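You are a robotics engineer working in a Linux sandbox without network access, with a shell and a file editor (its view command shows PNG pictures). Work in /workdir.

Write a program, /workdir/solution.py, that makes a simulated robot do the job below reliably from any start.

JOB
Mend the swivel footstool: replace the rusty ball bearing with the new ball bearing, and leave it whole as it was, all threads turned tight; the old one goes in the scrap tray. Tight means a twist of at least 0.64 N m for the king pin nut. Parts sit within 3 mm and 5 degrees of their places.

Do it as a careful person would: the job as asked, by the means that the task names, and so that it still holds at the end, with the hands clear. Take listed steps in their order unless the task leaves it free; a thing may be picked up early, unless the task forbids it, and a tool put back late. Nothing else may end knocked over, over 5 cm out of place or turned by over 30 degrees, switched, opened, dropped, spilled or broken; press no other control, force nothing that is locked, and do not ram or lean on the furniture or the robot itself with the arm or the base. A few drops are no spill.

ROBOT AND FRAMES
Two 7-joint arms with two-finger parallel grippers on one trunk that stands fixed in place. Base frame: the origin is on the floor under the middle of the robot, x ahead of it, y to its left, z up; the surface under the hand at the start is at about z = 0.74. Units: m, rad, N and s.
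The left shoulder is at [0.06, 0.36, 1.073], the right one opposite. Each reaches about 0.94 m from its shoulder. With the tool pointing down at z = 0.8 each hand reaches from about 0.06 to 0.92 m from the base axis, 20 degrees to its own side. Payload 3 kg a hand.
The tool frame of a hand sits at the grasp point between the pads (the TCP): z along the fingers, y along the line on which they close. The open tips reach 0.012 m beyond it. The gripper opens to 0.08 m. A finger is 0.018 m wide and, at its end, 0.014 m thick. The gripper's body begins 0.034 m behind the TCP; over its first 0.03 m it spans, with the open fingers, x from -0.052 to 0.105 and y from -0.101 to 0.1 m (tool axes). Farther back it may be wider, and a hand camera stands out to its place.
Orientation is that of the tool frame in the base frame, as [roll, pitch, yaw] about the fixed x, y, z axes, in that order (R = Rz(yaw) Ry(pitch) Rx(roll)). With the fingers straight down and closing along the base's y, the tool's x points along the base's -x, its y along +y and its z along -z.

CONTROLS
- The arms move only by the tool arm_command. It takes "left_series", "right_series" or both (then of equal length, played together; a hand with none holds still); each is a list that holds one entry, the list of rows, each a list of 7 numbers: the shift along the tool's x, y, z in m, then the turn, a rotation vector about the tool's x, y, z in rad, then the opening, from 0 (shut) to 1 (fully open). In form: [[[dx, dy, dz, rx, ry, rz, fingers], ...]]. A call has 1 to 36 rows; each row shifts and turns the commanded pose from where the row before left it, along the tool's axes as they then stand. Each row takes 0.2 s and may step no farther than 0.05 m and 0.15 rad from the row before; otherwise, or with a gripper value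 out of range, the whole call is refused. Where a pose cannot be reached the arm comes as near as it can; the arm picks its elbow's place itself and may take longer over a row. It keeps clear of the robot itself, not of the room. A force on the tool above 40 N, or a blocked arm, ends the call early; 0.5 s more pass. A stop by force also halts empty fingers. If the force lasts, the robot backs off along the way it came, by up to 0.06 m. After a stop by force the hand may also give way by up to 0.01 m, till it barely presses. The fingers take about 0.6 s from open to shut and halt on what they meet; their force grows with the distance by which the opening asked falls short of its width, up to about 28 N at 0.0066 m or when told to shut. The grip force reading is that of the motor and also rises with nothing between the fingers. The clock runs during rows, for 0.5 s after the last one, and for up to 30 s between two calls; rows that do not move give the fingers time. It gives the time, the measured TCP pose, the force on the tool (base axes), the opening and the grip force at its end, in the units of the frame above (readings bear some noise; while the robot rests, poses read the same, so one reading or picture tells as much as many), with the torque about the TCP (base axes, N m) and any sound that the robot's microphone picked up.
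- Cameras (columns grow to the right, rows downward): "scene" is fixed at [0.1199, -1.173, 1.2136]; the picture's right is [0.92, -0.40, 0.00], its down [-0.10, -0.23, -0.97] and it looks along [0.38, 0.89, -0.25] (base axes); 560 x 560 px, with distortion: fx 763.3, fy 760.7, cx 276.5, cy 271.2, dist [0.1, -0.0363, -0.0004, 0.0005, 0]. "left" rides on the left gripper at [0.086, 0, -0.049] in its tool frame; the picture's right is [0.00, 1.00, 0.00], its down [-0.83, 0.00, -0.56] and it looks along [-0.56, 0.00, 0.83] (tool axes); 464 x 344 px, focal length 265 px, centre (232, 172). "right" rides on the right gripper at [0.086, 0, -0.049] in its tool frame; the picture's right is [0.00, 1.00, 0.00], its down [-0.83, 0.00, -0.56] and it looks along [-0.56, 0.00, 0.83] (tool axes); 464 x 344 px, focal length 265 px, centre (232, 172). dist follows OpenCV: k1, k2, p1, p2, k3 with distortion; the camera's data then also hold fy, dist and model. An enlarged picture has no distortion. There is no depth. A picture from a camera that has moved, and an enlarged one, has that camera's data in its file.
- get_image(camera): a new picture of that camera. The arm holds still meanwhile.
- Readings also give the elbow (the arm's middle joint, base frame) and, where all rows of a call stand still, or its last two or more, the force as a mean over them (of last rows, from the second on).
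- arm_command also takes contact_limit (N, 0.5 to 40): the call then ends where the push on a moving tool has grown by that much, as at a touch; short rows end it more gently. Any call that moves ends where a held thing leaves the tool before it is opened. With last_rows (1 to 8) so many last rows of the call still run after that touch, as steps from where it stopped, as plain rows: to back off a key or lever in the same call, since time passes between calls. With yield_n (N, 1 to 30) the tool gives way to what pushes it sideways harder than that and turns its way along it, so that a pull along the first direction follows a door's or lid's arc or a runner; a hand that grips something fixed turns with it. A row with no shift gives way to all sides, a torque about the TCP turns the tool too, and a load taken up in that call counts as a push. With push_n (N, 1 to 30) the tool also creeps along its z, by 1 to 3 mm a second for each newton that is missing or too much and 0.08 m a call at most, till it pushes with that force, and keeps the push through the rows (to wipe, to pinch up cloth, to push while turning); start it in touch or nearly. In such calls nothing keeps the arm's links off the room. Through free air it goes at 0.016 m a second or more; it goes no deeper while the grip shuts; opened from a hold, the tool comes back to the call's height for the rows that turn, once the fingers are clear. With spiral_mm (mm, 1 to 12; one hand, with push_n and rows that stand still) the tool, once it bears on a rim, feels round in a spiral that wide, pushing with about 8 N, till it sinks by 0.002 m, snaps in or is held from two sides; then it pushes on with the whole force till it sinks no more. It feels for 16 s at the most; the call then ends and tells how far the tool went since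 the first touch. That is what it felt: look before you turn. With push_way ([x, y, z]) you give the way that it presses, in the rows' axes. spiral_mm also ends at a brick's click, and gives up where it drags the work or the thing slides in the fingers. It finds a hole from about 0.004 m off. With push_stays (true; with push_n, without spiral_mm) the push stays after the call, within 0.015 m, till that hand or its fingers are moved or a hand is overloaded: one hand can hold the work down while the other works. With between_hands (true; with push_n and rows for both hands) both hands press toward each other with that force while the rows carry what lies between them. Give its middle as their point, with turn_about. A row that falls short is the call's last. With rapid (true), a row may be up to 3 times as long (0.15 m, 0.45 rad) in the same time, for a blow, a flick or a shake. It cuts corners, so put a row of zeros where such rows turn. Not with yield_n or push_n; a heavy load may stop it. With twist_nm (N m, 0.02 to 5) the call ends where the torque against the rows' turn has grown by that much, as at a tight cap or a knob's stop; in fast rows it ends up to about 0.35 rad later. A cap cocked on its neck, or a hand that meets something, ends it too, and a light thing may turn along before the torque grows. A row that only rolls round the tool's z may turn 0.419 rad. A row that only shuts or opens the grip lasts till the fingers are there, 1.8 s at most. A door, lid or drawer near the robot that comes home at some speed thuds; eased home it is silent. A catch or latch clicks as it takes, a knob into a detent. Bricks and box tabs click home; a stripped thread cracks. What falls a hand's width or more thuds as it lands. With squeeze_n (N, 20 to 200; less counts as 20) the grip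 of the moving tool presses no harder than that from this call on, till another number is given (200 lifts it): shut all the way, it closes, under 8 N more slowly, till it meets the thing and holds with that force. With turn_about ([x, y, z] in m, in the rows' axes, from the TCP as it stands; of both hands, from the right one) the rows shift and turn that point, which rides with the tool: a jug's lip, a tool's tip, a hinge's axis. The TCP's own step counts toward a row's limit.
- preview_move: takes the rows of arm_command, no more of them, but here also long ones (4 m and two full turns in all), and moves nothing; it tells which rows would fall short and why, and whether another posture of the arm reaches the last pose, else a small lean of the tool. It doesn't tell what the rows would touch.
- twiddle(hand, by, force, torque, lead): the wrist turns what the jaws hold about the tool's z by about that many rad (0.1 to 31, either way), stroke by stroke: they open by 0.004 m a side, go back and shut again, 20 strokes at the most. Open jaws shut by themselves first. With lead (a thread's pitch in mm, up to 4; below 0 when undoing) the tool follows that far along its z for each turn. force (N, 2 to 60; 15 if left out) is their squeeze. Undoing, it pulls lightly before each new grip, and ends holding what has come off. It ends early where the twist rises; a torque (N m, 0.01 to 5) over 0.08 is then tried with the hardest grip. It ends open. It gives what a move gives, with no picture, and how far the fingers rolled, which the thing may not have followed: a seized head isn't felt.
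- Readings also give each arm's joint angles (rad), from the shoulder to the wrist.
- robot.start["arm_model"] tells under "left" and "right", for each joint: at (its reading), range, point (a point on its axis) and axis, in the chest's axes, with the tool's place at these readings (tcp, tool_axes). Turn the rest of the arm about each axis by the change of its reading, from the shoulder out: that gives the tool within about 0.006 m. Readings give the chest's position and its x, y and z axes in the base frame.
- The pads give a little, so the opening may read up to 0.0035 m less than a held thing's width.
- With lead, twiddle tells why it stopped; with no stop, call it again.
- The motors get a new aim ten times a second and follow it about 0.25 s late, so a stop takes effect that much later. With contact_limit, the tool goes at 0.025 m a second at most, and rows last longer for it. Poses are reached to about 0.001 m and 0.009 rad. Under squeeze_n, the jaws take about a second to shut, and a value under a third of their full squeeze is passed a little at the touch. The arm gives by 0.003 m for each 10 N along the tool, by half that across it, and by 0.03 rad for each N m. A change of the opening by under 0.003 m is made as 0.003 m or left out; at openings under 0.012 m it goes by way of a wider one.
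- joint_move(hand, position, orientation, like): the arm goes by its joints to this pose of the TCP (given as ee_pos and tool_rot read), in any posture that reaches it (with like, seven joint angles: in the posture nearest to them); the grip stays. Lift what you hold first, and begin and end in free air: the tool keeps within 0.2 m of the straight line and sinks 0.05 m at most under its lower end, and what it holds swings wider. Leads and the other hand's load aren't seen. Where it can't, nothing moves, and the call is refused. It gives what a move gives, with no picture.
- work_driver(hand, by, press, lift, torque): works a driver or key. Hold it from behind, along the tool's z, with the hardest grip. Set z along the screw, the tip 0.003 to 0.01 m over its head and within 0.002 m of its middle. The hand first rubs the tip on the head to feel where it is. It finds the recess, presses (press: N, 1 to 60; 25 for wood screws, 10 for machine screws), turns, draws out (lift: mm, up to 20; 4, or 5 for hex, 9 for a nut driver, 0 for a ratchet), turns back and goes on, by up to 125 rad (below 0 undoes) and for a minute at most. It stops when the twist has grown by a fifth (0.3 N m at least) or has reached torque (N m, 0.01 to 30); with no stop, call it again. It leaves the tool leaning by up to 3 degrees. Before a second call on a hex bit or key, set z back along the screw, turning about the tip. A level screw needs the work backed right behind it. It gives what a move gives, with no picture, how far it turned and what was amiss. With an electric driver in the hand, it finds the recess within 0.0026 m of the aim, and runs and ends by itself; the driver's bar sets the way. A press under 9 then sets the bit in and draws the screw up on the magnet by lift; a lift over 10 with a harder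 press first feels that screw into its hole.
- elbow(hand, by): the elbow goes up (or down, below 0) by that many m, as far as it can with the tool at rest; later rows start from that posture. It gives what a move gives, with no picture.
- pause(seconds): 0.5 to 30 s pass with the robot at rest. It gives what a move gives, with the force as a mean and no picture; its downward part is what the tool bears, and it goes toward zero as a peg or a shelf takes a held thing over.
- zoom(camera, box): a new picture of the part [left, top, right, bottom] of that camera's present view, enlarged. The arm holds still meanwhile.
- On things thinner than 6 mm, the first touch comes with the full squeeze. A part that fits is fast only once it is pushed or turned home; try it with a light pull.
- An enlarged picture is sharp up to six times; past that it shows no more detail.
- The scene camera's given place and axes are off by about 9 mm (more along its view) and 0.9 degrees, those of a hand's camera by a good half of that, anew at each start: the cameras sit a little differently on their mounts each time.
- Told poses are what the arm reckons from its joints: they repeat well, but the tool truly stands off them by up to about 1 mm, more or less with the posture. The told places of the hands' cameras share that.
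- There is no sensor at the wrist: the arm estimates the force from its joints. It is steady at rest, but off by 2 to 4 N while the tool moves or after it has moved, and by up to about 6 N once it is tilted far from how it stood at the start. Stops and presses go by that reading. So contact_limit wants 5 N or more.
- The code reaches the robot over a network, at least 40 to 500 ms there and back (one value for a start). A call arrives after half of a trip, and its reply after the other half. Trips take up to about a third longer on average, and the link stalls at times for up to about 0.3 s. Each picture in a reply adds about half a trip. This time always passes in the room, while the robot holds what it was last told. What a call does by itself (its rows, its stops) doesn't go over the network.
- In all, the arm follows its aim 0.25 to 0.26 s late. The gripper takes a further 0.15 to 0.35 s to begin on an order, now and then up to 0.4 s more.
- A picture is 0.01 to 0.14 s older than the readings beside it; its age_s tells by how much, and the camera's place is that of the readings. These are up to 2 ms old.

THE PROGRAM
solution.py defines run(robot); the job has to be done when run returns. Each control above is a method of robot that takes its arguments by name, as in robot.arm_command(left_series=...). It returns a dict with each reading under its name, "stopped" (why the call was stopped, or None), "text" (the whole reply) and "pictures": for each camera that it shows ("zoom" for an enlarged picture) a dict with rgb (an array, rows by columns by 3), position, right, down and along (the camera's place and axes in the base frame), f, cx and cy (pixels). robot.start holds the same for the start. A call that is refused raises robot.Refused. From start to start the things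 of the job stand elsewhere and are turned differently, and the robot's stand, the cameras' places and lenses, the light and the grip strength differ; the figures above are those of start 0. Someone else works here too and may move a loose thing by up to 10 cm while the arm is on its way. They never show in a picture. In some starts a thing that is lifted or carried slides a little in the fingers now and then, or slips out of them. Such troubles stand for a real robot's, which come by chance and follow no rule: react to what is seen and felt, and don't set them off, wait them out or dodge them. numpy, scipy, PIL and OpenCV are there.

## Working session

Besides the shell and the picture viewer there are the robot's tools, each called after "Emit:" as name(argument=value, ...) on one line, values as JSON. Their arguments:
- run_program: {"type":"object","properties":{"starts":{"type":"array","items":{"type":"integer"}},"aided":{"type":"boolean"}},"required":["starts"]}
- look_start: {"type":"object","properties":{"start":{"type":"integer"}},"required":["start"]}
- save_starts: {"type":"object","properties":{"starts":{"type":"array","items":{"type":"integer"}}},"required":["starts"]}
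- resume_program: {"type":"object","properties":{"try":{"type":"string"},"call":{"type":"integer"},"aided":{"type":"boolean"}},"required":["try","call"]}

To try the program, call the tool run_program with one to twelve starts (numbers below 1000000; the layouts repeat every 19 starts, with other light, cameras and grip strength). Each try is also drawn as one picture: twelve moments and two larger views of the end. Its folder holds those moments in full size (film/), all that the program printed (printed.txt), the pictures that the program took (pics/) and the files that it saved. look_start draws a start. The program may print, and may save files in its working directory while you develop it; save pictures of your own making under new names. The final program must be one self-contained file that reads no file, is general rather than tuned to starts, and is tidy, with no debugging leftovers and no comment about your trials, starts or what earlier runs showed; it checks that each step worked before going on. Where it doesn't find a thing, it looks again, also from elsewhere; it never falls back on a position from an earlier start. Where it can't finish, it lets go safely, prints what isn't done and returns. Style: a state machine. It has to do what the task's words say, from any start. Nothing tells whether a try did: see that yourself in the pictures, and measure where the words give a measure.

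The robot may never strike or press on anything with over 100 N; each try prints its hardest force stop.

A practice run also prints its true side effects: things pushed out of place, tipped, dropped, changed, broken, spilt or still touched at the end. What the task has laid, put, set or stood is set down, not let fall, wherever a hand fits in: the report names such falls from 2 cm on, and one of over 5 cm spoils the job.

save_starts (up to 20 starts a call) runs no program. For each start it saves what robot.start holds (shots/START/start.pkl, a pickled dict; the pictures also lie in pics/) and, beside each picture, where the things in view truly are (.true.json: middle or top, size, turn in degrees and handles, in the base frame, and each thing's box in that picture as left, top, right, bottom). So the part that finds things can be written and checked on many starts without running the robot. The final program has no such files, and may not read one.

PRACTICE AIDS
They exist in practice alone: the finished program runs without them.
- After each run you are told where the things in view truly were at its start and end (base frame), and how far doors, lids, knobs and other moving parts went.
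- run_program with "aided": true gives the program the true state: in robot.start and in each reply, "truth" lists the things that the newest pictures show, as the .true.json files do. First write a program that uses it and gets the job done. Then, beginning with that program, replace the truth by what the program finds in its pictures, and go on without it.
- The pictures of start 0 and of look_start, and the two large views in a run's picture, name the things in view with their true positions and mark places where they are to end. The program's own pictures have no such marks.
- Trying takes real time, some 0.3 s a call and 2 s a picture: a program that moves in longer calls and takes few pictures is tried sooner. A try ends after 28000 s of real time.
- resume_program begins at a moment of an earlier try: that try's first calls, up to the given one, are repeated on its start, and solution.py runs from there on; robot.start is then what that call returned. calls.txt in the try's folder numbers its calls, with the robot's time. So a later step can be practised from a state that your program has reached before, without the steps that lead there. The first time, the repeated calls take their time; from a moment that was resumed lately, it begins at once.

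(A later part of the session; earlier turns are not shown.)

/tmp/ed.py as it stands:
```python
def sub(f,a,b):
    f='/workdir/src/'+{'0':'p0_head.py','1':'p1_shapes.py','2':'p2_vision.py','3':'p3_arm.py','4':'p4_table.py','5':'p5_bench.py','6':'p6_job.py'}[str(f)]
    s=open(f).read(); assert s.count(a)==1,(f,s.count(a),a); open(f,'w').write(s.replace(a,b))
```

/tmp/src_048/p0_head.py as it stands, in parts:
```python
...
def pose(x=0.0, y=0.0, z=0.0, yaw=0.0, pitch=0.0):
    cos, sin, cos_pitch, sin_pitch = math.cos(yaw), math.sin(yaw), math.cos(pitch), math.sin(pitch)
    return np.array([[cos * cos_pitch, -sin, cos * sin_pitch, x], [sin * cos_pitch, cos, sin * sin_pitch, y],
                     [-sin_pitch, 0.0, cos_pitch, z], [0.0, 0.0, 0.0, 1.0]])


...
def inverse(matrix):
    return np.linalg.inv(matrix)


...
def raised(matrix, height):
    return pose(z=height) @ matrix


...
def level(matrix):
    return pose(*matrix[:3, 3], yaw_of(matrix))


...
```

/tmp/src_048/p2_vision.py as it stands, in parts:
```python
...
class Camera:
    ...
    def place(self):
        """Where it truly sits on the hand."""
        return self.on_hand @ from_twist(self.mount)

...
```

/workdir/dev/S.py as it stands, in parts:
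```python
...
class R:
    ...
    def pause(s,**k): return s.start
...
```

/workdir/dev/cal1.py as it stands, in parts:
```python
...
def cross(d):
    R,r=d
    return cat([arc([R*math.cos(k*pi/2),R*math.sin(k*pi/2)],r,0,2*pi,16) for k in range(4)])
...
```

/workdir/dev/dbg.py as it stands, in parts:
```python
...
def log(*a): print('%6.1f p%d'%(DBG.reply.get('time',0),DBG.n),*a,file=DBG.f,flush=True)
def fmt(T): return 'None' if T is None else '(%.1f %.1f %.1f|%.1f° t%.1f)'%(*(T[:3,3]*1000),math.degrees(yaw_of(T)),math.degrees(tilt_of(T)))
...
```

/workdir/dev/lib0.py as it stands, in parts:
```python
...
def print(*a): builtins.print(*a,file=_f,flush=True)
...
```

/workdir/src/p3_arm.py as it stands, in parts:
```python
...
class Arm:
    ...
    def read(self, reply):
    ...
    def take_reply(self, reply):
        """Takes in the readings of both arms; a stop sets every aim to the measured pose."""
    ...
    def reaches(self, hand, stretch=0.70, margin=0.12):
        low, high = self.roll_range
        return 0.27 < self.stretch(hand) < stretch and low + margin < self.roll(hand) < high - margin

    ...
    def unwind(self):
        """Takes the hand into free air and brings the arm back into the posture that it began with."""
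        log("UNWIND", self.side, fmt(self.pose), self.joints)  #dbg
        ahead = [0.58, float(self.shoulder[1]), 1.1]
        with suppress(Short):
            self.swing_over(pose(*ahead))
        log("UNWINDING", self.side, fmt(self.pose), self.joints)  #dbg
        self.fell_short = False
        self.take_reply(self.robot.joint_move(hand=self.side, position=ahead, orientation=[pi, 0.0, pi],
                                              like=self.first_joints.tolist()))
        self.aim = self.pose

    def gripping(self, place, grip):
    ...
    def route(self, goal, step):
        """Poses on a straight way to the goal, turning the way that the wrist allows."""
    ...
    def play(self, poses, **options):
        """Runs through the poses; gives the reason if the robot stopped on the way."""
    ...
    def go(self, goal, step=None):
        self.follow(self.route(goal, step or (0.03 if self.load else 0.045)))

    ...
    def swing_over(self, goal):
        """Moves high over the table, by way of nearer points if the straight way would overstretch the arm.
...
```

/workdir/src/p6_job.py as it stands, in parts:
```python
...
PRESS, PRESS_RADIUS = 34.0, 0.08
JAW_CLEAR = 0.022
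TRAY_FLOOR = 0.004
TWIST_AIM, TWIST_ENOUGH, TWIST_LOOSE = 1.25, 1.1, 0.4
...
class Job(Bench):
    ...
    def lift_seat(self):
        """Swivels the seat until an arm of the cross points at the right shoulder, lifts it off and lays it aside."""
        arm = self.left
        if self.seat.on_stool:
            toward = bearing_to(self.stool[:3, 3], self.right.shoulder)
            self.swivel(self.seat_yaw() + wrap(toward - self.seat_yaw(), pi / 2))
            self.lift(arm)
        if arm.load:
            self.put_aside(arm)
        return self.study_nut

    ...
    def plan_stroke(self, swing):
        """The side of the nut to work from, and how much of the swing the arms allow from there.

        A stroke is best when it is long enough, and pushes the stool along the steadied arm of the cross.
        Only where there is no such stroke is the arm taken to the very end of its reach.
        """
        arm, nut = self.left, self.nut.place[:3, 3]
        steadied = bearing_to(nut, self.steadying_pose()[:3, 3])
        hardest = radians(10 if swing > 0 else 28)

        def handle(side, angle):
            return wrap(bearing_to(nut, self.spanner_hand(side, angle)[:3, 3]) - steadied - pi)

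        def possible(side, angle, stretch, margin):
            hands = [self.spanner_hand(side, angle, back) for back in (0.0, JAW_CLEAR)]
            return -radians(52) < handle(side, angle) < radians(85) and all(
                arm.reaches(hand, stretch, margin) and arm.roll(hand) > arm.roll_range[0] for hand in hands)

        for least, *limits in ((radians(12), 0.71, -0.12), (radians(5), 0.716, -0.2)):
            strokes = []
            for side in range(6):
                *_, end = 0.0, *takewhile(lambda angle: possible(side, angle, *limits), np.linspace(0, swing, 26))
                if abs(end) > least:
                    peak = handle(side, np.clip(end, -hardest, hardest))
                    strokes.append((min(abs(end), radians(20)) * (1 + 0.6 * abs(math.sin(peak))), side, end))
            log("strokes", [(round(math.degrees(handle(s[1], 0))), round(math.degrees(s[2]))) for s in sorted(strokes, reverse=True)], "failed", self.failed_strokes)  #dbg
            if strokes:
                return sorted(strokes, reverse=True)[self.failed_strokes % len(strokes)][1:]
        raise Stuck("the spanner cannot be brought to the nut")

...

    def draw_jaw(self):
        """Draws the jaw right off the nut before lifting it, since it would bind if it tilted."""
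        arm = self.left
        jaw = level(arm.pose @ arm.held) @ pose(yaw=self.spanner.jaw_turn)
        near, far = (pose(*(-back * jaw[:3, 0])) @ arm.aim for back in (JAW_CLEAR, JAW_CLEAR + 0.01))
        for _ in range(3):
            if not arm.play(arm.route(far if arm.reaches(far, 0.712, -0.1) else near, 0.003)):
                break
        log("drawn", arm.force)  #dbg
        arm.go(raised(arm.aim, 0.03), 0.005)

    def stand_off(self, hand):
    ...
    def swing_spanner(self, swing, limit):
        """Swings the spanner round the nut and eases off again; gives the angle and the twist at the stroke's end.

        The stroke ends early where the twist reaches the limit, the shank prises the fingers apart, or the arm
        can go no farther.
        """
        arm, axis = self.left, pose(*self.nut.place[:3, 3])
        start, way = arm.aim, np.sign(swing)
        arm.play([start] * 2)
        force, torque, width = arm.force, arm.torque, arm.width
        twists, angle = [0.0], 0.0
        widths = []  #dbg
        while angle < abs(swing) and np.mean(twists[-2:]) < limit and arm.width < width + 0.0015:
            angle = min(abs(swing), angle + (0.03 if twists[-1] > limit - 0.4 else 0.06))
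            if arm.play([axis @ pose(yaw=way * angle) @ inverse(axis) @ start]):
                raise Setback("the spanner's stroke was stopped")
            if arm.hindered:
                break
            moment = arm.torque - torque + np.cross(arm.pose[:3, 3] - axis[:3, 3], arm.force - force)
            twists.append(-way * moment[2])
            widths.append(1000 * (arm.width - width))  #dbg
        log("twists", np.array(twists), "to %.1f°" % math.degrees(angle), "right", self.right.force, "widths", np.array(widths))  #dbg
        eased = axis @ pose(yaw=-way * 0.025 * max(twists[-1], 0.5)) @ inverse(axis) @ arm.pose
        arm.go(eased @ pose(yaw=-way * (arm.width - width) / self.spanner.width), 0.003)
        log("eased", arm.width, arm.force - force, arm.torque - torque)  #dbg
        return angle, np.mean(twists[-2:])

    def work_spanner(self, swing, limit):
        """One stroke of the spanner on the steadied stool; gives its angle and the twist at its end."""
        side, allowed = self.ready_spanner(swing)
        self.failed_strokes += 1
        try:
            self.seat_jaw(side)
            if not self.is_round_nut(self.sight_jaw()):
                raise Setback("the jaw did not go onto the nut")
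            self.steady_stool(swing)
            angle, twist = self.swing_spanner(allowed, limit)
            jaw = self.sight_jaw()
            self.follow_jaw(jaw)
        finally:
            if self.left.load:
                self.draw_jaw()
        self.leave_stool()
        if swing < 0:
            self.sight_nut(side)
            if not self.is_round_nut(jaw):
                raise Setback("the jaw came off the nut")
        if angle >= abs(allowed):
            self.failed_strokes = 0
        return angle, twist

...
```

```bash
cd /workdir && cp solution.py /tmp/solution_dev_050.py && cat > solution.py <<'EOF'
import numpy as np
from math import pi
def run(robot):
    r = robot.pause(seconds=0.5)
    first = list(r["left_joint angles"])
    def jm(pos, like):
        try:
            r = robot.joint_move(hand="left", position=list(pos), orientation=[pi, 0.0, pi], like=list(like))
            return "ok " + str(np.round(r["left_joint angles"], 2)) + " t=%.1f" % r["time"]
        except robot.Refused as e:
            return "REFUSED " + str(e)[:80]
    robot.joint_move(hand="right", position=[0.44, -0.48, 1.06], orientation=[pi, 0.0, pi])
    flipped = [2.21, 0.17, -2.25, 2.11, 0.14, 1.14, -0.11]
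    for start, goal in [((0.58, .36, 1.1), (0.58, .36, 1.1)), ((0.58, .36, 1.1), (0.5, .36, 1.1)), ((0.58, .36, 1.15), (0.5, .36, 1.1)),
                        ((0.58, .36, 1.15), (0.58, .36, 1.1)), ((0.58, .36, 1.1), (0.58, .36, 1.06)), ((0.58, .36, 1.1), (0.66, .36, 1.1))]:
        for k in range(3):
            for _ in range(3):
                a = jm(start, flipped)
                if a.startswith("ok"): break
            b = jm(goal, first)
            print(start, goal, "| flip:", a, "| back:", b)
EOF
grep -a -h "UNWINDING" runs/050_start127/log.txt | wc -l; grep -a -A3 -B3 "UNWINDING" runs/050_start127/log.txt | tail -20 | cut -c1-200; grep -a -n "joint_move" runs/050_start127/calls.txt | head -5 | cut -c1-300
```

```text
23
 356.8 p72 UNWINDING left (580.1 359.5 1100.6|0.0° t0.0) [ 2.2   0.17 -2.24  2.11  0.15  1.14 -0.11]
 356.8 p72 SETBACK it found no way there; nothing moved Traceback (most recent call last):
  File "solution.py", line 1666, in run
    state = state()
--
 356.8 p73 grip spanner (-72.5 -5.0 -19.5|179.3° t9.3) q0.31 slide [ 6.3 -2.6  0.2] -11.4° w 0.0172 TRUE(577 358 1090 -179.0° tilt 0)
 356.8 p73 UNWIND left (580.1 359.5 1100.6|0.0° t0.0) [ 2.2   0.17 -2.24  2.11  0.15  1.14 -0.11]
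 358.8 p73 JOINTS left (579.8 360.5 1099.8|0.0° t0.0) [ 2.2   0.17 -2.24  2.11  0.15  1.14 -0.11]
 358.8 p73 UNWINDING left (579.8 360.5 1099.8|0.0° t0.0) [ 2.2   0.17 -2.24  2.11  0.15  1.14 -0.11]
 358.8 p73 SETBACK it found no way there; nothing moved Traceback (most recent call last):
  File "solution.py", line 1666, in run
    state = state()
--
 358.8 p74 grip spanner (-72.2 -5.3 -20.4|179.2° t9.9) q0.26 slide [ 6.3 -3.   0.1] -12.1° w 0.0172 TRUE(577 359 1090 -179.0° tilt 0)
 358.8 p74 UNWIND left (579.8 360.5 1099.8|0.0° t0.0) [ 2.2   0.17 -2.24  2.11  0.15  1.14 -0.11]
 360.7 p74 JOINTS left (580.3 359.6 1099.3|0.0° t0.0) [ 2.2   0.17 -2.24  2.11  0.15  1.14 -0.11]
 360.7 p74 UNWINDING left (580.3 359.6 1099.3|0.0° t0.0) [ 2.2   0.17 -2.24  2.11  0.15  1.14 -0.11]
 369.8 p75 grip spanner (-76.1 -2.2 4.0|179.4° t7.6) q0.18 slide [ 5.   0.3 -0.1] 5.5° w 0.0172 TRUE(608 468 783 -168.0° tilt 2)
 373.9 p75 set down spanner False 1.6 (531.0 451.3 746.4|-169.0° t0.0)
 378.7 p76 other way spanner 0.90 against 0.95
232:232 365.5 s joint_move
```

Emit:
run_program(starts=[127])

```text
start 127: the program ran to its end; ended at 160 s after 38 calls; force stops 0; side effects: none; picture: runs/051_start127/film.png
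truly, at the start (base frame, m): footstool base middle [0.584, 0.256, 0.812], turned -39.0 degrees; new ball bearing middle [0.701, -0.005, 0.745], turned -67.0 degrees; seat cross middle [0.584, 0.256, 0.871], turned -39.0 degrees; round wooden seat middle [0.584, 0.256, 0.886], turned -39.0 degrees; swivel scrap top [0.661, -0.246, 0.744], turned -98.0 degrees; spanner middle [0.487, -0.126, 0.745], turned -80.0 degrees
truly, at the end (base frame, m): footstool base middle [0.584, 0.256, 0.812], turned -39.0 degrees; new ball bearing middle [0.701, -0.005, 0.745], turned -67.0 degrees; seat cross middle [0.584, 0.256, 0.871], turned -39.0 degrees; round wooden seat middle [0.584, 0.256, 0.886], turned -39.0 degrees; swivel scrap top [0.661, -0.246, 0.744], turned -98.0 degrees; scrap tray middle [0.661, -0.246, 0.752], turned -98.0 degrees
.11  0.18  1.14 -0.14] t=25.7 | back: ok [-0.03 -0.1   0.03  2.11  0.01  1.14 -0.01] t=30.3
(0.58, 0.36, 1.1) (0.5, 0.36, 1.1) | flip: ok [ 2.08  0.2  -2.13  2.11  0.19  1.15 -0.15] t=34.7 | back: ok [-0.16 -0.35  0.14  2.36  0.05  1.13 -0.04] t=39.3
(0.58, 0.36, 1.1) (0.5, 0.36, 1.1) | flip: ok [ 2.09  0.2  -2.14  2.11  0.18  1.15 -0.14] t=44.0 | back: ok [-0.16 -0.35  0.14  2.36  0.06  1.13 -0.05] t=48.6
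(0.58, 0.36, 1.1) (0.5, 0.36, 1.1) | flip: ok [ 2.08  0.2  -2.14  2.11  0.19  1.15 -0.14] t=53.3 | back: ok [-0.16 -0.35  0.14  2.37  0.06  1.12 -0.05] t=58.2
(0.58, 0.36, 1.15) (0.5, 0.36, 1.1) | flip: ok [ 2.09  0.24 -2.17  2.01  0.21  1.27 -0.16] t=62.9 | back: REFUSED it found no way there; nothing moved
(0.58, 0.36, 1.15) (0.5, 0.36, 1.1) | flip: ok [ 2.09  0.24 -2.17  2.01  0.21  1.28 -0.16] t=64.1 | back: ok [-0.15 -0.35  0.14  2.37  0.05  1.13 -0.04] t=68.7
(0.58, 0.36, 1.15) (0.5, 0.36, 1.1) | flip: ok [ 2.07  0.25 -2.16  2.01  0.22  1.27 -0.16] t=73.4 | back: ok [-0.15 -0.35  0.14  2.36  0.05  1.13 -0.04] t=78.1
(0.58, 0.36, 1.15) (0.58, 0.36, 1.1) | flip: ok [ 2.08  0.24 -2.16  2.    0.21  1.28 -0.16] t=82.8 | back: ok [ 0.02 -0.1  -0.02  2.11 -0.    1.13  0.  ] t=87.3
(0.58, 0.36, 1.15) (0.58, 0.36, 1.1) | flip: ok [ 2.09  0.24 -2.18  2.01  0.2   1.28 -0.16] t=91.9 | back: ok [-0.04 -0.1   0.04  2.11  0.    1.13 -0.  ] t=96.6
(0.58, 0.36, 1.15) (0.58, 0.36, 1.1) | flip: ok [ 2.09  0.24 -2.17  2.01  0.2   1.28 -0.16] t=101.1 | back: ok [-0.02 -0.1   0.02  2.12  0.01  1.13 -0.01] t=105.6
(0.58, 0.36, 1.1) (0.58, 0.36, 1.06) | flip: ok [ 2.08  0.2  -2.14  2.11  0.18  1.15 -0.14] t=110.1 | back: ok [-0.13 -0.07  0.12  2.18  0.01  1.03 -0.01] t=114.7
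(0.58, 0.36, 1.1) (0.58, 0.36, 1.06) | flip: ok [ 2.08  0.19 -2.13  2.11  0.18  1.15 -0.14] t=119.4 | back: ok [-0.17 -0.07  0.17  2.18  0.02  1.03 -0.01] t=124.0
(0.58, 0.36, 1.1) (0.58, 0.36, 1.06) | flip: ok [ 2.08  0.2  -2.13  2.11  0.18  1.15 -0.14] t=128.7 | back: ok [-0.12 -0.07  0.12  2.18  0.    1.03 -0.01] t=133.3
(0.58, 0.36, 1.1) (0.66, 0.36, 1.1) | flip: ok [ 2.09  0.2  -2.14  2.11  0.18  1.14 -0.13] t=138.0 | back: ok [ 0.07  0.14 -0.08  1.82  0.01  1.19 -0.  ] t=142.3
(0.58, 0.36, 1.1) (0.66, 0.36, 1.1) | flip: ok [ 2.09  0.2  -2.14  2.11  0.18  1.15 -0.14] t=146.6 | back: ok [ 0.08  0.14 -0.08  1.82  0.01  1.19 -0.01] t=150.9
(0.58, 0.36, 1.1) (0.66, 0.36, 1.1) | flip: ok [ 2.08  0.2  -2.13  2.11  0.18  1.15 -0.13] t=155.2 | back: ok [ 0.1   0.14 -0.11  1.82  0.01  1.18 -0.  ] t=159.5
```

```bash
cd /workdir && cat dev/ed.py && python3 - <<'EOF'
exec(open('dev/ed.py').read())
sub(3, '''        ahead = [0.58, float(self.shoulder[1]), 1.1]
        with suppress(Short):
            self.swing_over(pose(*ahead))
        log("UNWINDING", self.side, fmt(self.pose), self.joints)  #dbg
        self.fell_short = False
        self.take_reply(self.robot.joint_move(hand=self.side, position=ahead, orientation=[pi, 0.0, pi],
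                                              like=self.first_joints.tolist()))
        self.aim = self.pose
''', '''        aside, like = float(self.shoulder[1]), self.first_joints.tolist()
        with suppress(Short):
            self.swing_over(pose(0.58, aside, 1.12))
        log("UNWINDING", self.side, fmt(self.pose), self.joints)  #dbg
        for ahead in (0.58, 0.5, 0.64, 0.54):
            with suppress(self.robot.Refused):
                self.take_reply(self.robot.joint_move(hand=self.side, position=[ahead, aside, 1.1],
                                                      orientation=[pi, 0.0, pi], like=like))
                break
        log("UNWOUND", self.side, fmt(self.pose), self.joints)  #dbg
        self.aim, self.fell_short = self.pose, False
''')
sub(6, '''((radians(12), 0.71, -0.12), (radians(5), 0.716, -0.2))''', '''((radians(12), 0.71, 0.0), (radians(5), 0.716, -0.2))''')
sub(6, '''    def draw_jaw(self):
        """Draws the jaw right off the nut before lifting it, since it would bind if it tilted."""
        arm = self.left
        jaw = level(arm.pose @ arm.held) @ pose(yaw=self.spanner.jaw_turn)
        near, far = (pose(*(-back * jaw[:3, 0])) @ arm.aim for back in (JAW_CLEAR, JAW_CLEAR + 0.01))
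        for _ in range(3):
            if not arm.play(arm.route(far if arm.reaches(far, 0.712, -0.1) else near, 0.003)):
                break
        log("drawn", arm.force)  #dbg
        arm.go(raised(arm.aim, 0.03), 0.005)
''', '''    def round_nut(self, angle, hand):
        """This pose of the hand, swung round the nut."""
        axis = pose(*self.nut.place[:3, 3])
        return axis @ pose(yaw=angle) @ inverse(axis) @ hand

    def draw_jaw(self, way):
        """Draws the jaw right off the nut before lifting it, since it would bind if it tilted.

        Where it binds all the same, it is rocked a little, first against the way of the stroke.
        """
        arm = self.left
        jaw = level(arm.pose @ arm.held) @ pose(yaw=self.spanner.jaw_turn)
        near, far = (pose(*(-back * jaw[:3, 0])) @ arm.aim for back in (JAW_CLEAR, JAW_CLEAR + 0.01))
        clear = far if arm.reaches(far, 0.712, -0.1) else near
        for rock in way * np.array([-0.025, 0.05, -0.07, 0.09, -0.045]):
            if not arm.play(arm.route(clear, 0.002), contact_limit=8.0):
                break
            log("BINDS", fmt(arm.pose), fmt(clear), arm.force)  #dbg
            arm.play([self.round_nut(rock, arm.aim)])
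            clear = self.round_nut(rock, clear)
        else:
            arm.play(arm.route(clear, 0.002))
        log("drawn", arm.force)  #dbg
        arm.go(raised(arm.aim, 0.03), 0.005)
''')
sub(6, '''        arm, axis = self.left, pose(*self.nut.place[:3, 3])
        start, way = arm.aim, np.sign(swing)
''', '''        arm = self.left
        start, way = arm.aim, np.sign(swing)
''')
sub(6, '''            if arm.play([axis @ pose(yaw=way * angle) @ inverse(axis) @ start]):''', '''            if arm.play([self.round_nut(way * angle, start)]):''')
sub(6, '''np.cross(arm.pose[:3, 3] - axis[:3, 3], arm.force - force)''', '''np.cross((arm.pose - self.nut.place)[:3, 3], arm.force - force)''')
sub(6, '''        eased = axis @ pose(yaw=-way * 0.025 * max(twists[-1], 0.5)) @ inverse(axis) @ arm.pose
''', '''        eased = self.round_nut(-way * (JAW_PLAY + 0.025 * max(twists[-1], 0.0)), arm.pose)
''')
sub(6, '''                self.draw_jaw()''', '''                self.draw_jaw(np.sign(swing))''')
sub(6, '''JAW_CLEAR = 0.022
''', '''JAW_CLEAR, JAW_PLAY = 0.022, radians(2.4)
''')
EOF
grep -n "Swings the spanner round" -A4 src/p6_job.py; ./build.sh dev/x_q.py; cat dev/x_q.py | head -30
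```

```text
def sub(f,a,b):
    f='/workdir/src/'+{'0':'p0_head.py','1':'p1_shapes.py','2':'p2_vision.py','3':'p3_arm.py','4':'p4_table.py','5':'p5_bench.py','6':'p6_job.py'}[str(f)]
    s=open(f).read(); assert s.count(a)==1,(f,s.count(a),a); open(f,'w').write(s.replace(a,b))
623:        """Swings the spanner round the nut and eases off again; gives the angle and the twist at the stroke's end.
624-
625-        The stroke ends early where the twist reaches the limit, the shank prises the fingers apart, or the arm
626-        can go no farther.
627-        """
_tr=Arm.take_reply
def _tr2(self,reply):
    try: return _tr(self,reply)
    finally: print('%6.1f'%reply['time'],self.side,fmt(self.pose),self.joints,'aside %.2f'%self.elbow_aside(),file=_qf,flush=True)
Arm.take_reply=_tr2
_qf=open('q.txt','w')
```

```bash
cd /workdir && grep -a -E "strokes|twists|eased|jaw offset|drawn|weave|jaw in|slid|SETBACK|STOP|sight left nut|grip spanner|STATE" runs/050_start98/log.txt | cut -c1-200 | sed -n 1,200p | awk '$1>150' | head -90; grep -a -h "weave" runs/046*/log.txt runs/050*/log.txt | awk '{printf "%s ", $4} END {print ""}'
```

```text
 151.2 p41 STATE loosen_nut call 105 real 216 rss 117
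 166.2 p43 STATE loosen_nut call 114 real 232 rss 117
 168.2 p44 grip spanner (-82.3 -3.0 -4.2|-179.7° t1.5) q0.90 slide [-0.2 -0.3  0. ] 1.5° w 0.0174 TRUE(588 -25 928 -108.0° tilt 1)
 168.2 p44 strokes [(-42, 45), (18, 45)] failed 0
 172.7 p45 sight left nut (606.3 280.5 884.1|52.5° t0.1) q0.75 off [ 0.4 -0.7 -0.6] TRUE(606 281 880 -8.0° tilt 0)
 172.7 p45 strokes [(-42, 45), (18, 45)] failed 0
 176.2 p46 grip spanner (-82.0 -3.2 -4.7|179.7° t1.2) q0.90 slide [ 0.3 -1.   0. ] -0.3° w 0.0174 TRUE(720 302 899 -173.0° tilt 3)
 184.7 p46 weave 16.9 [-0.6  0.3 -2.9]
 191.4 p46 weave 15.7 [ 2.   0.9 -2.4]
 204.3 p46 weave 6.9 [ 6.   3.1 -1.6]
 211.8 p46 jaw in 5.5 [-0.2  0.6 -4.6]
 211.8 p47 grip spanner (-80.5 -2.6 -4.5|179.1° t1.3) q0.96 slide [ 1.5 -0.2  0. ] 0.1° w 0.0176 TRUE(703 297 885 -173.0° tilt 3)
 211.8 p47 jaw offset [ 7.24 -2.    1.48] turn -1.0
 214.9 p47 drawn [-0.4 -0.3 -2.1]
 217.1 p47 SETBACK the jaw did not go onto the nut 
 217.1 p47 STATE recover call 142 real 326 rss 117
 217.1 p47 STATE tidy call 142 real 326 rss 117
 217.1 p47 STATE loosen_nut call 142 real 326 rss 117
 217.1 p47 STATE loosen_nut call 142 real 326 rss 117
 218.1 p48 grip spanner (-80.5 -2.8 -4.6|179.3° t1.2) q0.92 slide [ 1.5 -0.1  0. ] 0.0° w 0.0176 TRUE(732 309 929 -173.0° tilt 3)
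 218.1 p48 strokes [(-41, 45), (19, 45)] failed 1
 221.7 p49 sight left nut (602.5 279.8 884.2|13.5° t0.3) q0.21 off [-3.8 -0.7  0.1] TRUE(594 279 880 -6.0° tilt 0)
 221.7 p50 sight left nut (605.4 298.4 883.9|46.8° t0.2) q0.20 off [-0.9 17.8 -0.3] TRUE(594 279 880 -6.0° tilt 0)
 221.7 p50 SETBACK the nut is not where it was 
 221.7 p50 STATE recover call 148 real 335 rss 117
 226.9 p51 sight left nut (599.5 281.1 888.7|0.5° t0.2) q0.08 off [-6.8  0.6  4. ] 
 284.7 p124 STATE tidy call 249 real 461 rss 122
 284.7 p124 STATE loosen_nut call 249 real 461 rss 122
 284.7 p124 STATE loosen_nut call 249 real 461 rss 122
 284.7 p125 grip spanner (-81.0 -3.5 -3.4|179.4° t2.1) q0.81 slide [-0.5 -0.7 -0. ] 0.9° w 0.0176 TRUE(450 479 1052 -179.0° tilt 1)
 284.7 p125 strokes [(21, 45), (-39, 45)] failed 1
 294.3 p126 sight left nut (594.0 278.3 884.1|-5.8° t0.1) q0.84 off [-1.4 -3.3  0.1] TRUE(594 279 880 -6.0° tilt 0)
 294.3 p126 strokes [(21, 45), (-39, 45)] failed 1
 297.9 p127 grip spanner (-80.6 -3.2 -4.3|178.9° t1.4) q0.96 slide [ 0.3 -0.4  0. ] -0.7° w 0.0176 TRUE(706 306 898 -170.0° tilt 3)
 305.6 p127 weave 19.0 [-1.5 -1.  -1.8]
 321.2 p127 weave 7.8 [ 0.9  1.7 -2.5]
 334.2 p127 weave 4.4 [-1.1  1.7 -1.1]
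 335.6 p127 jaw in 0.9 [-1.7  3.1 -1.8]
 335.6 p128 grip spanner (-80.9 -3.2 -3.8|178.6° t1.8) q0.96 slide [-0.2 -0.3  0. ] 0.4° w 0.0176 TRUE(685 295 882 -171.0° tilt 2)
 335.6 p128 jaw offset [ 0.58  0.72 -0.  ] turn -0.7
 364.1 p128 twists [0.   0.69 1.55 1.5  1.5  1.2  0.91 0.82 0.62 0.2  0.2  0.19 0.33 0.34 0.39] to 45.0° right [ 1.9 -1.6 32.6] widths [0.  0.7 1.1 1.1 1.1 0.9 0.4 0.  0.  0.  0.  0.  0.  0. ]
 365.1 p128 eased 0.0176 [ 3.3 -2.2  1.7] [-0.04  0.31  0.04]
 365.1 p129 grip spanner (-80.1 -2.8 -4.4|178.6° t1.4) q0.95 slide [ 0.5 -0.   0. ] -0.0° w 0.0176 TRUE(647 355 883 -127.0° tilt 2)
 365.1 p129 slid [-0.78  2.31]
 368.2 p129 drawn [ 0.2 -1.7 -2. ]
 375.0 p129 STATE unscrew_nut call 302 real 671 rss 122
 384.4 p130 grip spanner (-80.1 -3.4 -4.9|179.3° t1.0) q0.95 slide [0.5 0.3 0. ] -0.4° w 0.0176 TRUE(621 502 784 -165.0° tilt 1)
 397.1 p132 sight left nut (593.0 279.4 884.2|35.8° t0.1) q0.97 off [-0.2 -1.2  0.1] TRUE(593 280 880 36.0° tilt 0)
 452.6 p133 sight left nut (593.0 279.3 886.0|14.3° t0.1) q0.96 off [ 0.  -0.1 -0.2] TRUE(593 280 882 134.0° tilt 0)
 452.6 p133 STATE unscrew_nut call 326 real 795 rss 122
 453.9 p134 sight left nut (593.0 279.2 886.0|14.3° t0.1) q0.95 off [-0.1 -0.1  0. ] TRUE(593 280 882 134.0° tilt 0)
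 528.4 p135 sight left nut (593.6 279.3 889.5|4.4° t0.2) q0.94 off [0.6 0.  1.4] TRUE(593 280 885 -116.0° tilt 0)
 528.4 p135 STATE unscrew_nut call 336 real 924 rss 122
 529.7 p136 sight left nut (593.7 279.4 889.3|4.5° t0.2) q0.94 off [ 0.1  0.2 -0.2] TRUE(593 280 885 -116.0° tilt 0)
 594.3 p136 left STOP it has come off its thread and is still held (592.5 279.7 900.2|95.0° t0.6) [-0.2 -1.5  0. ]
 605.9 p137 grip nut (1.1 -0.1 -2.2|-30.0° t0.4) q0.99 slide [ 1.1 -0.1  2.8] 0.1° w 0.0165 TRUE(610 606 786 113.0° tilt 0)
 613.4 p138 sight left nut (610.0 604.9 748.2|174.2° t0.2) q0.90 off [0.1 0.  0. ] TRUE(611 606 744 114.0° tilt 0)
 613.4 p138 STATE strip_pin call 351 real 1059 rss 122
 636.6 p140 grip cross (0.2 0.0 -5.0|-44.9° t0.2) q0.81 slide [ 0.1  0.2 -0.1] 0.2° w 0.0515 TRUE(400 111 782 -81.0° tilt 0)
 644.5 p141 STATE strip_pin call 369 real 1097 rss 122
 665.8 p143 grip ring (0.3 -0.1 -5.1|-0.1° t0.1) q1.00 slide [ 0.4 -0.2 -0.1] 0.1° w 0.0552 TRUE(791 470 783 3.0° tilt 0)
 673.5 p144 STATE strip_pin call 388 real 1130 rss 122
 688.8 p145 STATE scrap_bearing call 396 real 1145 rss 122
 694.7 p146 grip rusty bearing (-0.3 -0.1 -2.9|0.1° t0.5) q0.99 slide [ 0.  -0.1  0.3] 0.2° w 0.0495 TRUE(491 -24 784 -41.0° tilt 0)
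 732.1 p150 grip rusty bearing (0.4 -0.2 -4.7|0.1° t0.1) q0.96 slide [0.1 0.2 0.2] -0.1° w 0.0482 TRUE(709 -140 790 -77.0° tilt 1)
 739.7 p151 STATE scrap_bearing call 431 real 1217 rss 122
 739.7 p151 STATE stack_pin call 431 real 1217 rss 122
 767.0 p153 grip new bearing (0.3 -0.1 -4.5|0.1° t0.2) q1.00 slide [ 0.2 -0.1  1. ] 0.1° w 0.0482 TRUE(594 279 940 -113.0° tilt 0)
 778.9 p155 STATE stack_pin call 455 real 1274 rss 122
 798.4 p157 grip ring (0.3 -0.1 -4.2|0.1° t0.3) q0.97 slide [0.2 0.5 0.8] 0.2° w 0.0554 TRUE(594 280 940 -14.0° tilt 0)
 813.7 p159 STATE stack_pin call 480 real 1325 rss 122
 831.6 p161 grip cross (0.1 -0.0 -4.0|-44.8° t0.2) q0.80 slide [0.9 0.2 0.9] 0.3° w 0.0517 TRUE(594 281 941 -36.0° tilt 0)
 847.7 p163 STATE stack_pin call 504 real 1387 rss 131
 847.7 p163 STATE start_nut call 504 real 1387 rss 131
 854.6 p164 sight left nut (610.0 604.9 748.4|173.9° t0.2) q0.89 off [ 0.  -0.   0.2] TRUE(611 606 744 114.0° tilt 0)
 873.4 p165 grip nut (0.4 -0.2 -5.0|-30.2° t0.6) q0.86 slide [ 0.1 -0.4  0.5] -0.0° w 0.0165 TRUE(594 280 941 7.0° tilt 1)
 893.7 p166 STATE start_nut call 528 real 1492 rss 131
 897.7 p166 STATE run_nut_down call 531 real 1496 rss 131
 904.5 p167 sight left nut (593.9 279.8 891.2|6.8° t0.2) q0.97 off [ 1.1 -0.9 -0.6] TRUE(593 280 887 67.0° tilt 0)
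 969.6 p168 sight left nut (593.7 280.0 887.6|49.7° t0.1) q0.89 off [-0.2  0.2 -0.7] TRUE(593 280 883 -130.0° tilt 0)
 969.6 p168 STATE run_nut_down call 542 real 1610 rss 131
 970.9 p169 sight left nut (593.8 279.9 887.5|49.7° t0.1) q0.90 off [ 0.2 -0.2 -0.1] TRUE(593 280 883 -130.0° tilt 0)
1032.5 p170 sight left nut (593.3 279.6 884.5|44.9° t0.1) q0.93 off [-0.6 -0.3 -0.2] TRUE(593 280 880 165.0° tilt 0)
1032.5 p170 STATE run_nut_down call 556 real 1706 rss 131
1032.5 p171 sight left nut (593.4 279.5 884.5|44.8° t0.1) q0.91 off [ 0.1 -0.   0. ] TRUE(593 280 880 165.0° tilt 0)
1053.2 p171 left STOP the twist at the wrist rose to the torque asked for (593.1 279.8 889.7|-26.9° t0.1) [-2.5 -0.9 -3.2]
1058.3 p172 sight left nut (593.5 279.8 884.2|4.8° t0.1) q0.97 off [ 0.1  0.3 -0.5] TRUE(593 280 880 125.0° tilt 0)
1058.3 p172 STATE tighten_nut call 566 real 1747 rss 131
1075.3 p174 STATE tighten_nut call 578 real 1765 rss 131
1077.3 p175 grip spanner (-81.5 -3.0 -4.5|179.3° t1.2) q0.86 slide [ 0.7 -1.6  0. ] 1.0° w 0.0176 TRUE(620 501 929 -165.0° tilt 1)
8.9 3.7 4.2 18.9 4.0 4.4 5.2 4.6 3.6 4.6 18.4 4.6 4.4 5.0 4.9 5.1 4.4 9.1 4.9 7.0 5.1 4.5 4.7 18.4 5.1 5.3 18.4 2.9 18.8 8.6 4.4 4.3 3.7 3.9 4.2 4.7 2.1 2.4 4.6 5.1 18.8 2.1 18.3 5.0 5.1 4.6 4.8 4.9 3.3 4.9 4.4 4.5 19.0 2.0 4.3 2.9 15.5 4.8 5.0 5.4 4.0 4.5 3.6 4.7 1.7 4.3 5.0 4.8 4.3 3.9 4.2 4.5 4.6 16.9 15.7 6.9 19.0 7.8 4.4 5.2 
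```

Emit:
run_program(starts=[108,103,127,89,98,78,133,140,141,146,136,139], aided=true)

```text
start 108: the program ran to its end; ended at 1503 s after 774 calls; force stops 0; side effects: none; picture: runs/052_start108/film.png
truly, at the start (base frame, m): footstool base middle [0.584, 0.255, 0.812], turned -39.0 degrees; new ball bearing middle [0.701, -0.005, 0.745], turned -67.0 degrees; seat cross middle [0.584, 0.255, 0.871], turned -39.0 degrees; round wooden seat middle [0.584, 0.255, 0.886], turned -39.0 degrees; swivel scrap top [0.661, -0.247, 0.744], turned -98.0 degrees; spanner middle [0.487, -0.126, 0.745], turned -80.0 degrees
truly, at the end (base frame, m): footstool base middle [0.583, 0.256, 0.812], turned -39.0 degrees; bearing ring middle [0.584, 0.256, 0.862], turned -72.0 degrees; seat cross middle [0.583, 0.256, 0.871], turned -39.0 degrees; round wooden seat middle [0.584, 0.256, 0.886], turned -39.0 degrees; king pin nut middle [0.583, 0.256, 0.88], turned 110.0 degrees; rusty ball bearing middle [0.661, -0.247, 0.749], turned -116.0 degrees; swivel scrap top [0.661, -0.247, 0.744], turned -98.0 degrees; scrap tray middle [0.661, -0.247, 0.752], turned -98.0 degrees
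Trying again, since the spanner slipped out of the fingers.
Trying again, since the spanner slipped out of the fingers.
Trying again, since the left arm was stopped: stopped in row 14 (left hand): the held thing left the tool; the commanded pose is now the measured one.
Trying again, since the spanner slipped out of the fingers.
Trying again, since the spanner slipped out of the fingers.
Trying again, since the spanner slipped out of the fingers.
Trying again, since the rusty bearing slipped out of the fingers.
Trying again, since the new bearing slipped out of the fingers.
Trying again, since the new bearing slipped out of the fingers.
Trying again, since the fingers came down on top of the new bearing.
Trying again, since the new bearing is not where it was.
Trying again, since the spanner slipped out of the fingers.
The footstool is mended.

start 103: the program ran to its end; ended at 1309 s after 635 calls; force stops 0; side effects: none; picture: runs/052_start103/film.png
truly, at the start (base frame, m): footstool base middle [0.589, 0.23, 0.812], turned -43.0 degrees; new ball bearing middle [0.599, -0.097, 0.745], turned -106.0 degrees; seat cross middle [0.589, 0.23, 0.871], turned -43.0 degrees; round wooden seat middle [0.589, 0.23, 0.886], turned -43.0 degrees; king pin nut middle [0.589, 0.23, 0.88], turned -43.0 degrees; swivel scrap top [0.645, -0.206, 0.744], turned -90.0 degrees; spanner middle [0.507, -0.103, 0.745], turned -81.0 degrees; scrap tray middle [0.645, -0.206, 0.752], turned -90.0 degrees; leaflet middle [0.834, -0.204, 0.873], turned -85.0 degrees
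truly, at the end (base frame, m): footstool base middle [0.587, 0.231, 0.812], turned -42.0 degrees; bearing ring middle [0.588, 0.231, 0.862], turned -42.0 degrees; seat cross middle [0.588, 0.231, 0.871], turned -41.0 degrees; round wooden seat middle [0.588, 0.231, 0.886], turned -42.0 degrees; king pin nut middle [0.587, 0.231, 0.88], turned 109.0 degrees; rusty ball bearing middle [0.647, -0.206, 0.749], turned -118.0 degrees; swivel scrap top [0.645, -0.206, 0.744], turned -90.0 degrees
The footstool is mended.

start 127: the program ran to its end; ended at 1273 s after 592 calls; force stops 0; side effects: none; picture: runs/052_start127/film.png
truly, at the start (base frame, m): footstool base middle [0.584, 0.256, 0.812], turned -39.0 degrees; new ball bearing middle [0.701, -0.005, 0.745], turned -67.0 degrees; seat cross middle [0.584, 0.256, 0.871], turned -39.0 degrees; round wooden seat middle [0.584, 0.256, 0.886], turned -39.0 degrees; swivel scrap top [0.661, -0.246, 0.744], turned -98.0 degrees; spanner middle [0.487, -0.126, 0.745], turned -80.0 degrees
truly, at the end (base frame, m): footstool base middle [0.581, 0.258, 0.812], turned -37.0 degrees; bearing ring middle [0.581, 0.259, 0.862], turned -39.0 degrees; seat cross middle [0.581, 0.258, 0.871], turned -39.0 degrees; round wooden seat middle [0.581, 0.258, 0.886], turned -38.0 degrees; king pin nut middle [0.581, 0.258, 0.88], turned 111.0 degrees; rusty ball bearing middle [0.66, -0.245, 0.749], turned -125.0 degrees; swivel scrap top [0.661, -0.246, 0.744], turned -98.0 degrees; scrap tray middle [0.661, -0.246, 0.752], turned -98.0 degrees
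The footstool is mended.

start 89: the program ran to its end; ended at 1441 s after 726 calls; force stops 0; side effects: none; picture: runs/052_start89/film.png
truly, at the start (base frame, m): footstool base middle [0.584, 0.255, 0.812], turned -39.0 degrees; new ball bearing middle [0.701, -0.005, 0.745], turned -67.0 degrees; bearing ring middle [0.584, 0.255, 0.862], turned -39.0 degrees; seat cross middle [0.584, 0.255, 0.871], turned -39.0 degrees; round wooden seat middle [0.584, 0.255, 0.886], turned -39.0 degrees; swivel scrap top [0.661, -0.247, 0.744], turned -98.0 degrees; spanner middle [0.487, -0.126, 0.745], turned -80.0 degrees
truly, at the end (base frame, m): footstool base middle [0.584, 0.255, 0.812], turned -39.0 degrees; bearing ring middle [0.584, 0.255, 0.862], turned -72.0 degrees; seat cross middle [0.583, 0.255, 0.871], turned -130.0 degrees; round wooden seat middle [0.584, 0.255, 0.886], turned -40.0 degrees; rusty ball bearing middle [0.66, -0.246, 0.749], turned -126.0 degrees; swivel scrap top [0.661, -0.247, 0.744], turned -98.0 degrees; scrap tray middle [0.661, -0.247, 0.752], turned -98.0 degrees
Trying again, since the fingers missed the cross.
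Trying again, since the cross is not where it was.
Trying again, since the cross slipped out of the fingers.
Trying again, since the cross slipped out of the fingers.
The footstool is mended.

start 98: the program ran to its end; ended at 1102 s after 525 calls; force stops 0; side effects: none; picture: runs/052_start98/film.png
truly, at the start (base frame, m): footstool base middle [0.606, 0.281, 0.812], turned -8.0 degrees; new ball bearing middle [0.717, 0.013, 0.745], turned -103.0 degrees; seat cross middle [0.606, 0.281, 0.871], turned -8.0 degrees; round wooden seat middle [0.606, 0.281, 0.886], turned -8.0 degrees; king pin nut middle [0.606, 0.281, 0.88], turned -8.0 degrees; swivel scrap top [0.711, -0.14, 0.744], turned -92.0 degrees; spanner middle [0.587, -0.025, 0.745], turned -109.0 degrees
truly, at the end (base frame, m): footstool base middle [0.606, 0.282, 0.812], turned -8.0 degrees; bearing ring middle [0.607, 0.282, 0.862], turned -8.0 degrees; seat cross middle [0.607, 0.282, 0.871], turned -8.0 degrees; round wooden seat middle [0.607, 0.282, 0.886], turned -8.0 degrees; rusty ball bearing middle [0.711, -0.139, 0.749], turned -77.0 degrees; swivel scrap top [0.711, -0.14, 0.744], turned -92.0 degrees
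The footstool is mended.

start 78: the program ran to its end; ended at 1324 s after 640 calls; force stops 0; side effects: none; picture: runs/052_start78/film.png
truly, at the start (base frame, m): footstool base middle [0.785, 0.167, 0.812], turned -19.0 degrees; new ball bearing middle [0.701, -0.126, 0.745], turned -69.0 degrees; seat cross middle [0.785, 0.167, 0.871], turned -19.0 degrees; round wooden seat middle [0.785, 0.167, 0.886], turned -19.0 degrees; king pin nut middle [0.785, 0.167, 0.88], turned -19.0 degrees; swivel scrap top [0.677, -0.242, 0.744], turned -90.0 degrees; spanner middle [0.556, -0.2, 0.745], turned -76.0 degrees; scrap tray middle [0.677, -0.242, 0.752], turned -90.0 degrees; leaflet middle [0.897, -0.273, 0.873], turned -91.0 degrees
truly, at the end (base frame, m): footstool base middle [0.784, 0.167, 0.812], turned -19.0 degrees; bearing ring middle [0.785, 0.167, 0.862], turned -32.0 degrees; seat cross middle [0.785, 0.166, 0.871], turned -20.0 degrees; round wooden seat middle [0.785, 0.167, 0.886], turned -20.0 degrees; rusty ball bearing middle [0.676, -0.242, 0.749], turned -90.0 degrees; swivel scrap top [0.677, -0.242, 0.744], turned -90.0 degrees; spanner middle [0.553, -0.2, 0.745], turned -74.0 degrees
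Trying again, since the spanner slipped out of the fingers.
Trying again, since the spanner slipped out of the fingers.
The footstool is mended.

start 133: the program ran to its end; ended at 1374 s after 591 calls; force stops 0; side effects: none; picture: runs/052_start133/film.png
truly, at the start (base frame, m): footstool base middle [0.582, 0.16, 0.812], turned -78.0 degrees; new ball bearing middle [0.629, -0.108, 0.745], turned -116.0 degrees; seat cross middle [0.582, 0.16, 0.871], turned -78.0 degrees; round wooden seat middle [0.582, 0.16, 0.886], turned -78.0 degrees; king pin nut middle [0.582, 0.16, 0.88], turned -78.0 degrees; swivel scrap top [0.64, -0.254, 0.744], turned -83.0 degrees; spanner middle [0.495, -0.21, 0.745], turned -111.0 degrees
truly, at the end (base frame, m): footstool base middle [0.581, 0.161, 0.812], turned -77.0 degrees; bearing ring middle [0.582, 0.161, 0.862], turned 47.0 degrees; seat cross middle [0.581, 0.161, 0.871], turned -77.0 degrees; round wooden seat middle [0.581, 0.161, 0.886], turned -78.0 degrees; rusty ball bearing middle [0.638, -0.254, 0.749], turned -138.0 degrees; swivel scrap top [0.64, -0.254, 0.744], turned -83.0 degrees; spanner middle [0.495, -0.211, 0.745], turned -111.0 degrees; scrap tray middle [0.64, -0.254, 0.752], turned -83.0 degrees
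Trying again, since the ring is not where it was.
The footstool is mended.

start 140: the program ran to its end; ended at 1223 s after 561 calls; force stops 0; side effects: none; picture: runs/052_start140/film.png
truly, at the start (base frame, m): footstool base middle [0.585, 0.172, 0.812], turned -20.0 degrees; new ball bearing middle [0.69, -0.076, 0.745], turned -119.0 degrees; seat cross middle [0.585, 0.172, 0.871], turned -20.0 degrees; round wooden seat middle [0.585, 0.172, 0.886], turned -20.0 degrees; king pin nut middle [0.585, 0.172, 0.88], turned -20.0 degrees; swivel scrap top [0.692, -0.274, 0.744], turned -99.0 degrees; spanner middle [0.578, -0.211, 0.745], turned -86.0 degrees; scrap tray middle [0.692, -0.274, 0.752], turned -99.0 degrees
truly, at the end (base frame, m): footstool base middle [0.585, 0.172, 0.812], turned -20.0 degrees; bearing ring middle [0.585, 0.172, 0.862], turned -21.0 degrees; seat cross middle [0.585, 0.173, 0.871], turned -19.0 degrees; round wooden seat middle [0.586, 0.173, 0.886], turned -19.0 degrees; rusty ball bearing middle [0.69, -0.273, 0.749], turned -86.0 degrees; swivel scrap top [0.692, -0.274, 0.744], turned -99.0 degrees; spanner middle [0.577, -0.211, 0.745], turned -86.0 degrees
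The footstool is mended.

start 141: the program ran to its end; ended at 1290 s after 650 calls; force stops 0; side effects: none; picture: runs/052_start141/film.png
truly, at the start (base frame, m): footstool base middle [0.589, 0.23, 0.812], turned -43.0 degrees; new ball bearing middle [0.599, -0.097, 0.745], turned -106.0 degrees; seat cross middle [0.589, 0.23, 0.871], turned -43.0 degrees; round wooden seat middle [0.589, 0.23, 0.886], turned -43.0 degrees; king pin nut middle [0.589, 0.23, 0.88], turned -43.0 degrees; swivel scrap top [0.645, -0.206, 0.744], turned -90.0 degrees; spanner middle [0.507, -0.103, 0.745], turned -81.0 degrees; scrap tray middle [0.645, -0.206, 0.752], turned -90.0 degrees
truly, at the end (base frame, m): footstool base middle [0.588, 0.229, 0.812], turned -43.0 degrees; bearing ring middle [0.589, 0.229, 0.862], turned -89.0 degrees; seat cross middle [0.588, 0.23, 0.871], turned -42.0 degrees; round wooden seat middle [0.588, 0.23, 0.886], turned -43.0 degrees; rusty ball bearing middle [0.647, -0.206, 0.749], turned -106.0 degrees; swivel scrap top [0.645, -0.206, 0.744], turned -90.0 degrees
The footstool is mended.

start 146: the program ran to its end; ended at 1355 s after 601 calls; force stops 1, the hardest at 40 N; side effects: none; picture: runs/052_start146/film.png
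truly, at the start (base frame, m): footstool base middle [0.584, 0.255, 0.812], turned -39.0 degrees; new ball bearing middle [0.701, -0.005, 0.745], turned -67.0 degrees; bearing ring middle [0.584, 0.255, 0.862], turned -39.0 degrees; seat cross middle [0.584, 0.255, 0.871], turned -39.0 degrees; round wooden seat middle [0.584, 0.255, 0.886], turned -39.0 degrees; rusty ball bearing middle [0.584, 0.255, 0.853], turned -39.0 degrees; swivel scrap top [0.661, -0.247, 0.744], turned -98.0 degrees; spanner middle [0.487, -0.126, 0.745], turned -80.0 degrees
truly, at the end (base frame, m): footstool base middle [0.58, 0.255, 0.812], turned -38.0 degrees; new ball bearing middle [0.58, 0.255, 0.853], turned -63.0 degrees; bearing ring middle [0.58, 0.255, 0.862], turned -40.0 degrees; seat cross middle [0.58, 0.255, 0.871], turned -39.0 degrees; round wooden seat middle [0.58, 0.255, 0.886], turned -38.0 degrees; king pin nut middle [0.58, 0.255, 0.88], turned 110.0 degrees; rusty ball bearing middle [0.661, -0.247, 0.749], turned -111.0 degrees; swivel scrap top [0.661, -0.247, 0.744], turned -98.0 degrees; scrap tray middle [0.661, -0.247, 0.752], turned -98.0 degrees
The footstool is mended.

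start 136: the program ran to its end; ended at 1134 s after 537 calls; force stops 0; side effects: none; picture: runs/052_start136/film.png
truly, at the start (base frame, m): footstool base middle [0.606, 0.281, 0.812], turned -8.0 degrees; new ball bearing middle [0.717, 0.013, 0.745], turned -103.0 degrees; seat cross middle [0.606, 0.281, 0.871], turned -8.0 degrees; round wooden seat middle [0.606, 0.281, 0.886], turned -8.0 degrees; king pin nut middle [0.606, 0.281, 0.88], turned -8.0 degrees; swivel scrap top [0.711, -0.14, 0.744], turned -92.0 degrees; spanner middle [0.587, -0.025, 0.745], turned -109.0 degrees
truly, at the end (base frame, m): footstool base middle [0.604, 0.284, 0.812], turned -6.0 degrees; bearing ring middle [0.605, 0.284, 0.862], turned -9.0 degrees; seat cross middle [0.605, 0.284, 0.871], turned -6.0 degrees; round wooden seat middle [0.605, 0.284, 0.886], turned -6.0 degrees; king pin nut middle [0.604, 0.284, 0.88], turned 173.0 degrees; rusty ball bearing middle [0.712, -0.141, 0.749], turned -77.0 degrees; swivel scrap top [0.711, -0.14, 0.744], turned -92.0 degrees
The footstool is mended.

start 139: the program ran to its end; ended at 1094 s after 530 calls; force stops 0; side effects: none; picture: runs/052_start139/film.png
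truly, at the start (base frame, m): footstool base middle [0.579, 0.332, 0.812], turned -44.0 degrees; new ball bearing middle [0.632, 0.056, 0.745], turned -81.0 degrees; seat cross middle [0.579, 0.332, 0.871], turned -44.0 degrees; round wooden seat middle [0.579, 0.332, 0.886], turned -44.0 degrees; swivel scrap top [0.64, -0.137, 0.744], turned -97.0 degrees; spanner middle [0.51, -0.008, 0.745], turned -79.0 degrees; scrap tray middle [0.64, -0.137, 0.752], turned -97.0 degrees
truly, at the end (base frame, m): footstool base middle [0.578, 0.332, 0.812], turned -44.0 degrees; bearing ring middle [0.578, 0.332, 0.862], turned -49.0 degrees; seat cross middle [0.578, 0.332, 0.871], turned -43.0 degrees; round wooden seat middle [0.578, 0.332, 0.886], turned -43.0 degrees; king pin nut middle [0.578, 0.332, 0.88], turned 56.0 degrees; rusty ball bearing middle [0.638, -0.136, 0.749], turned -53.0 degrees; swivel scrap top [0.64, -0.137, 0.744], turned -97.0 degrees
The footstool is mended.
```

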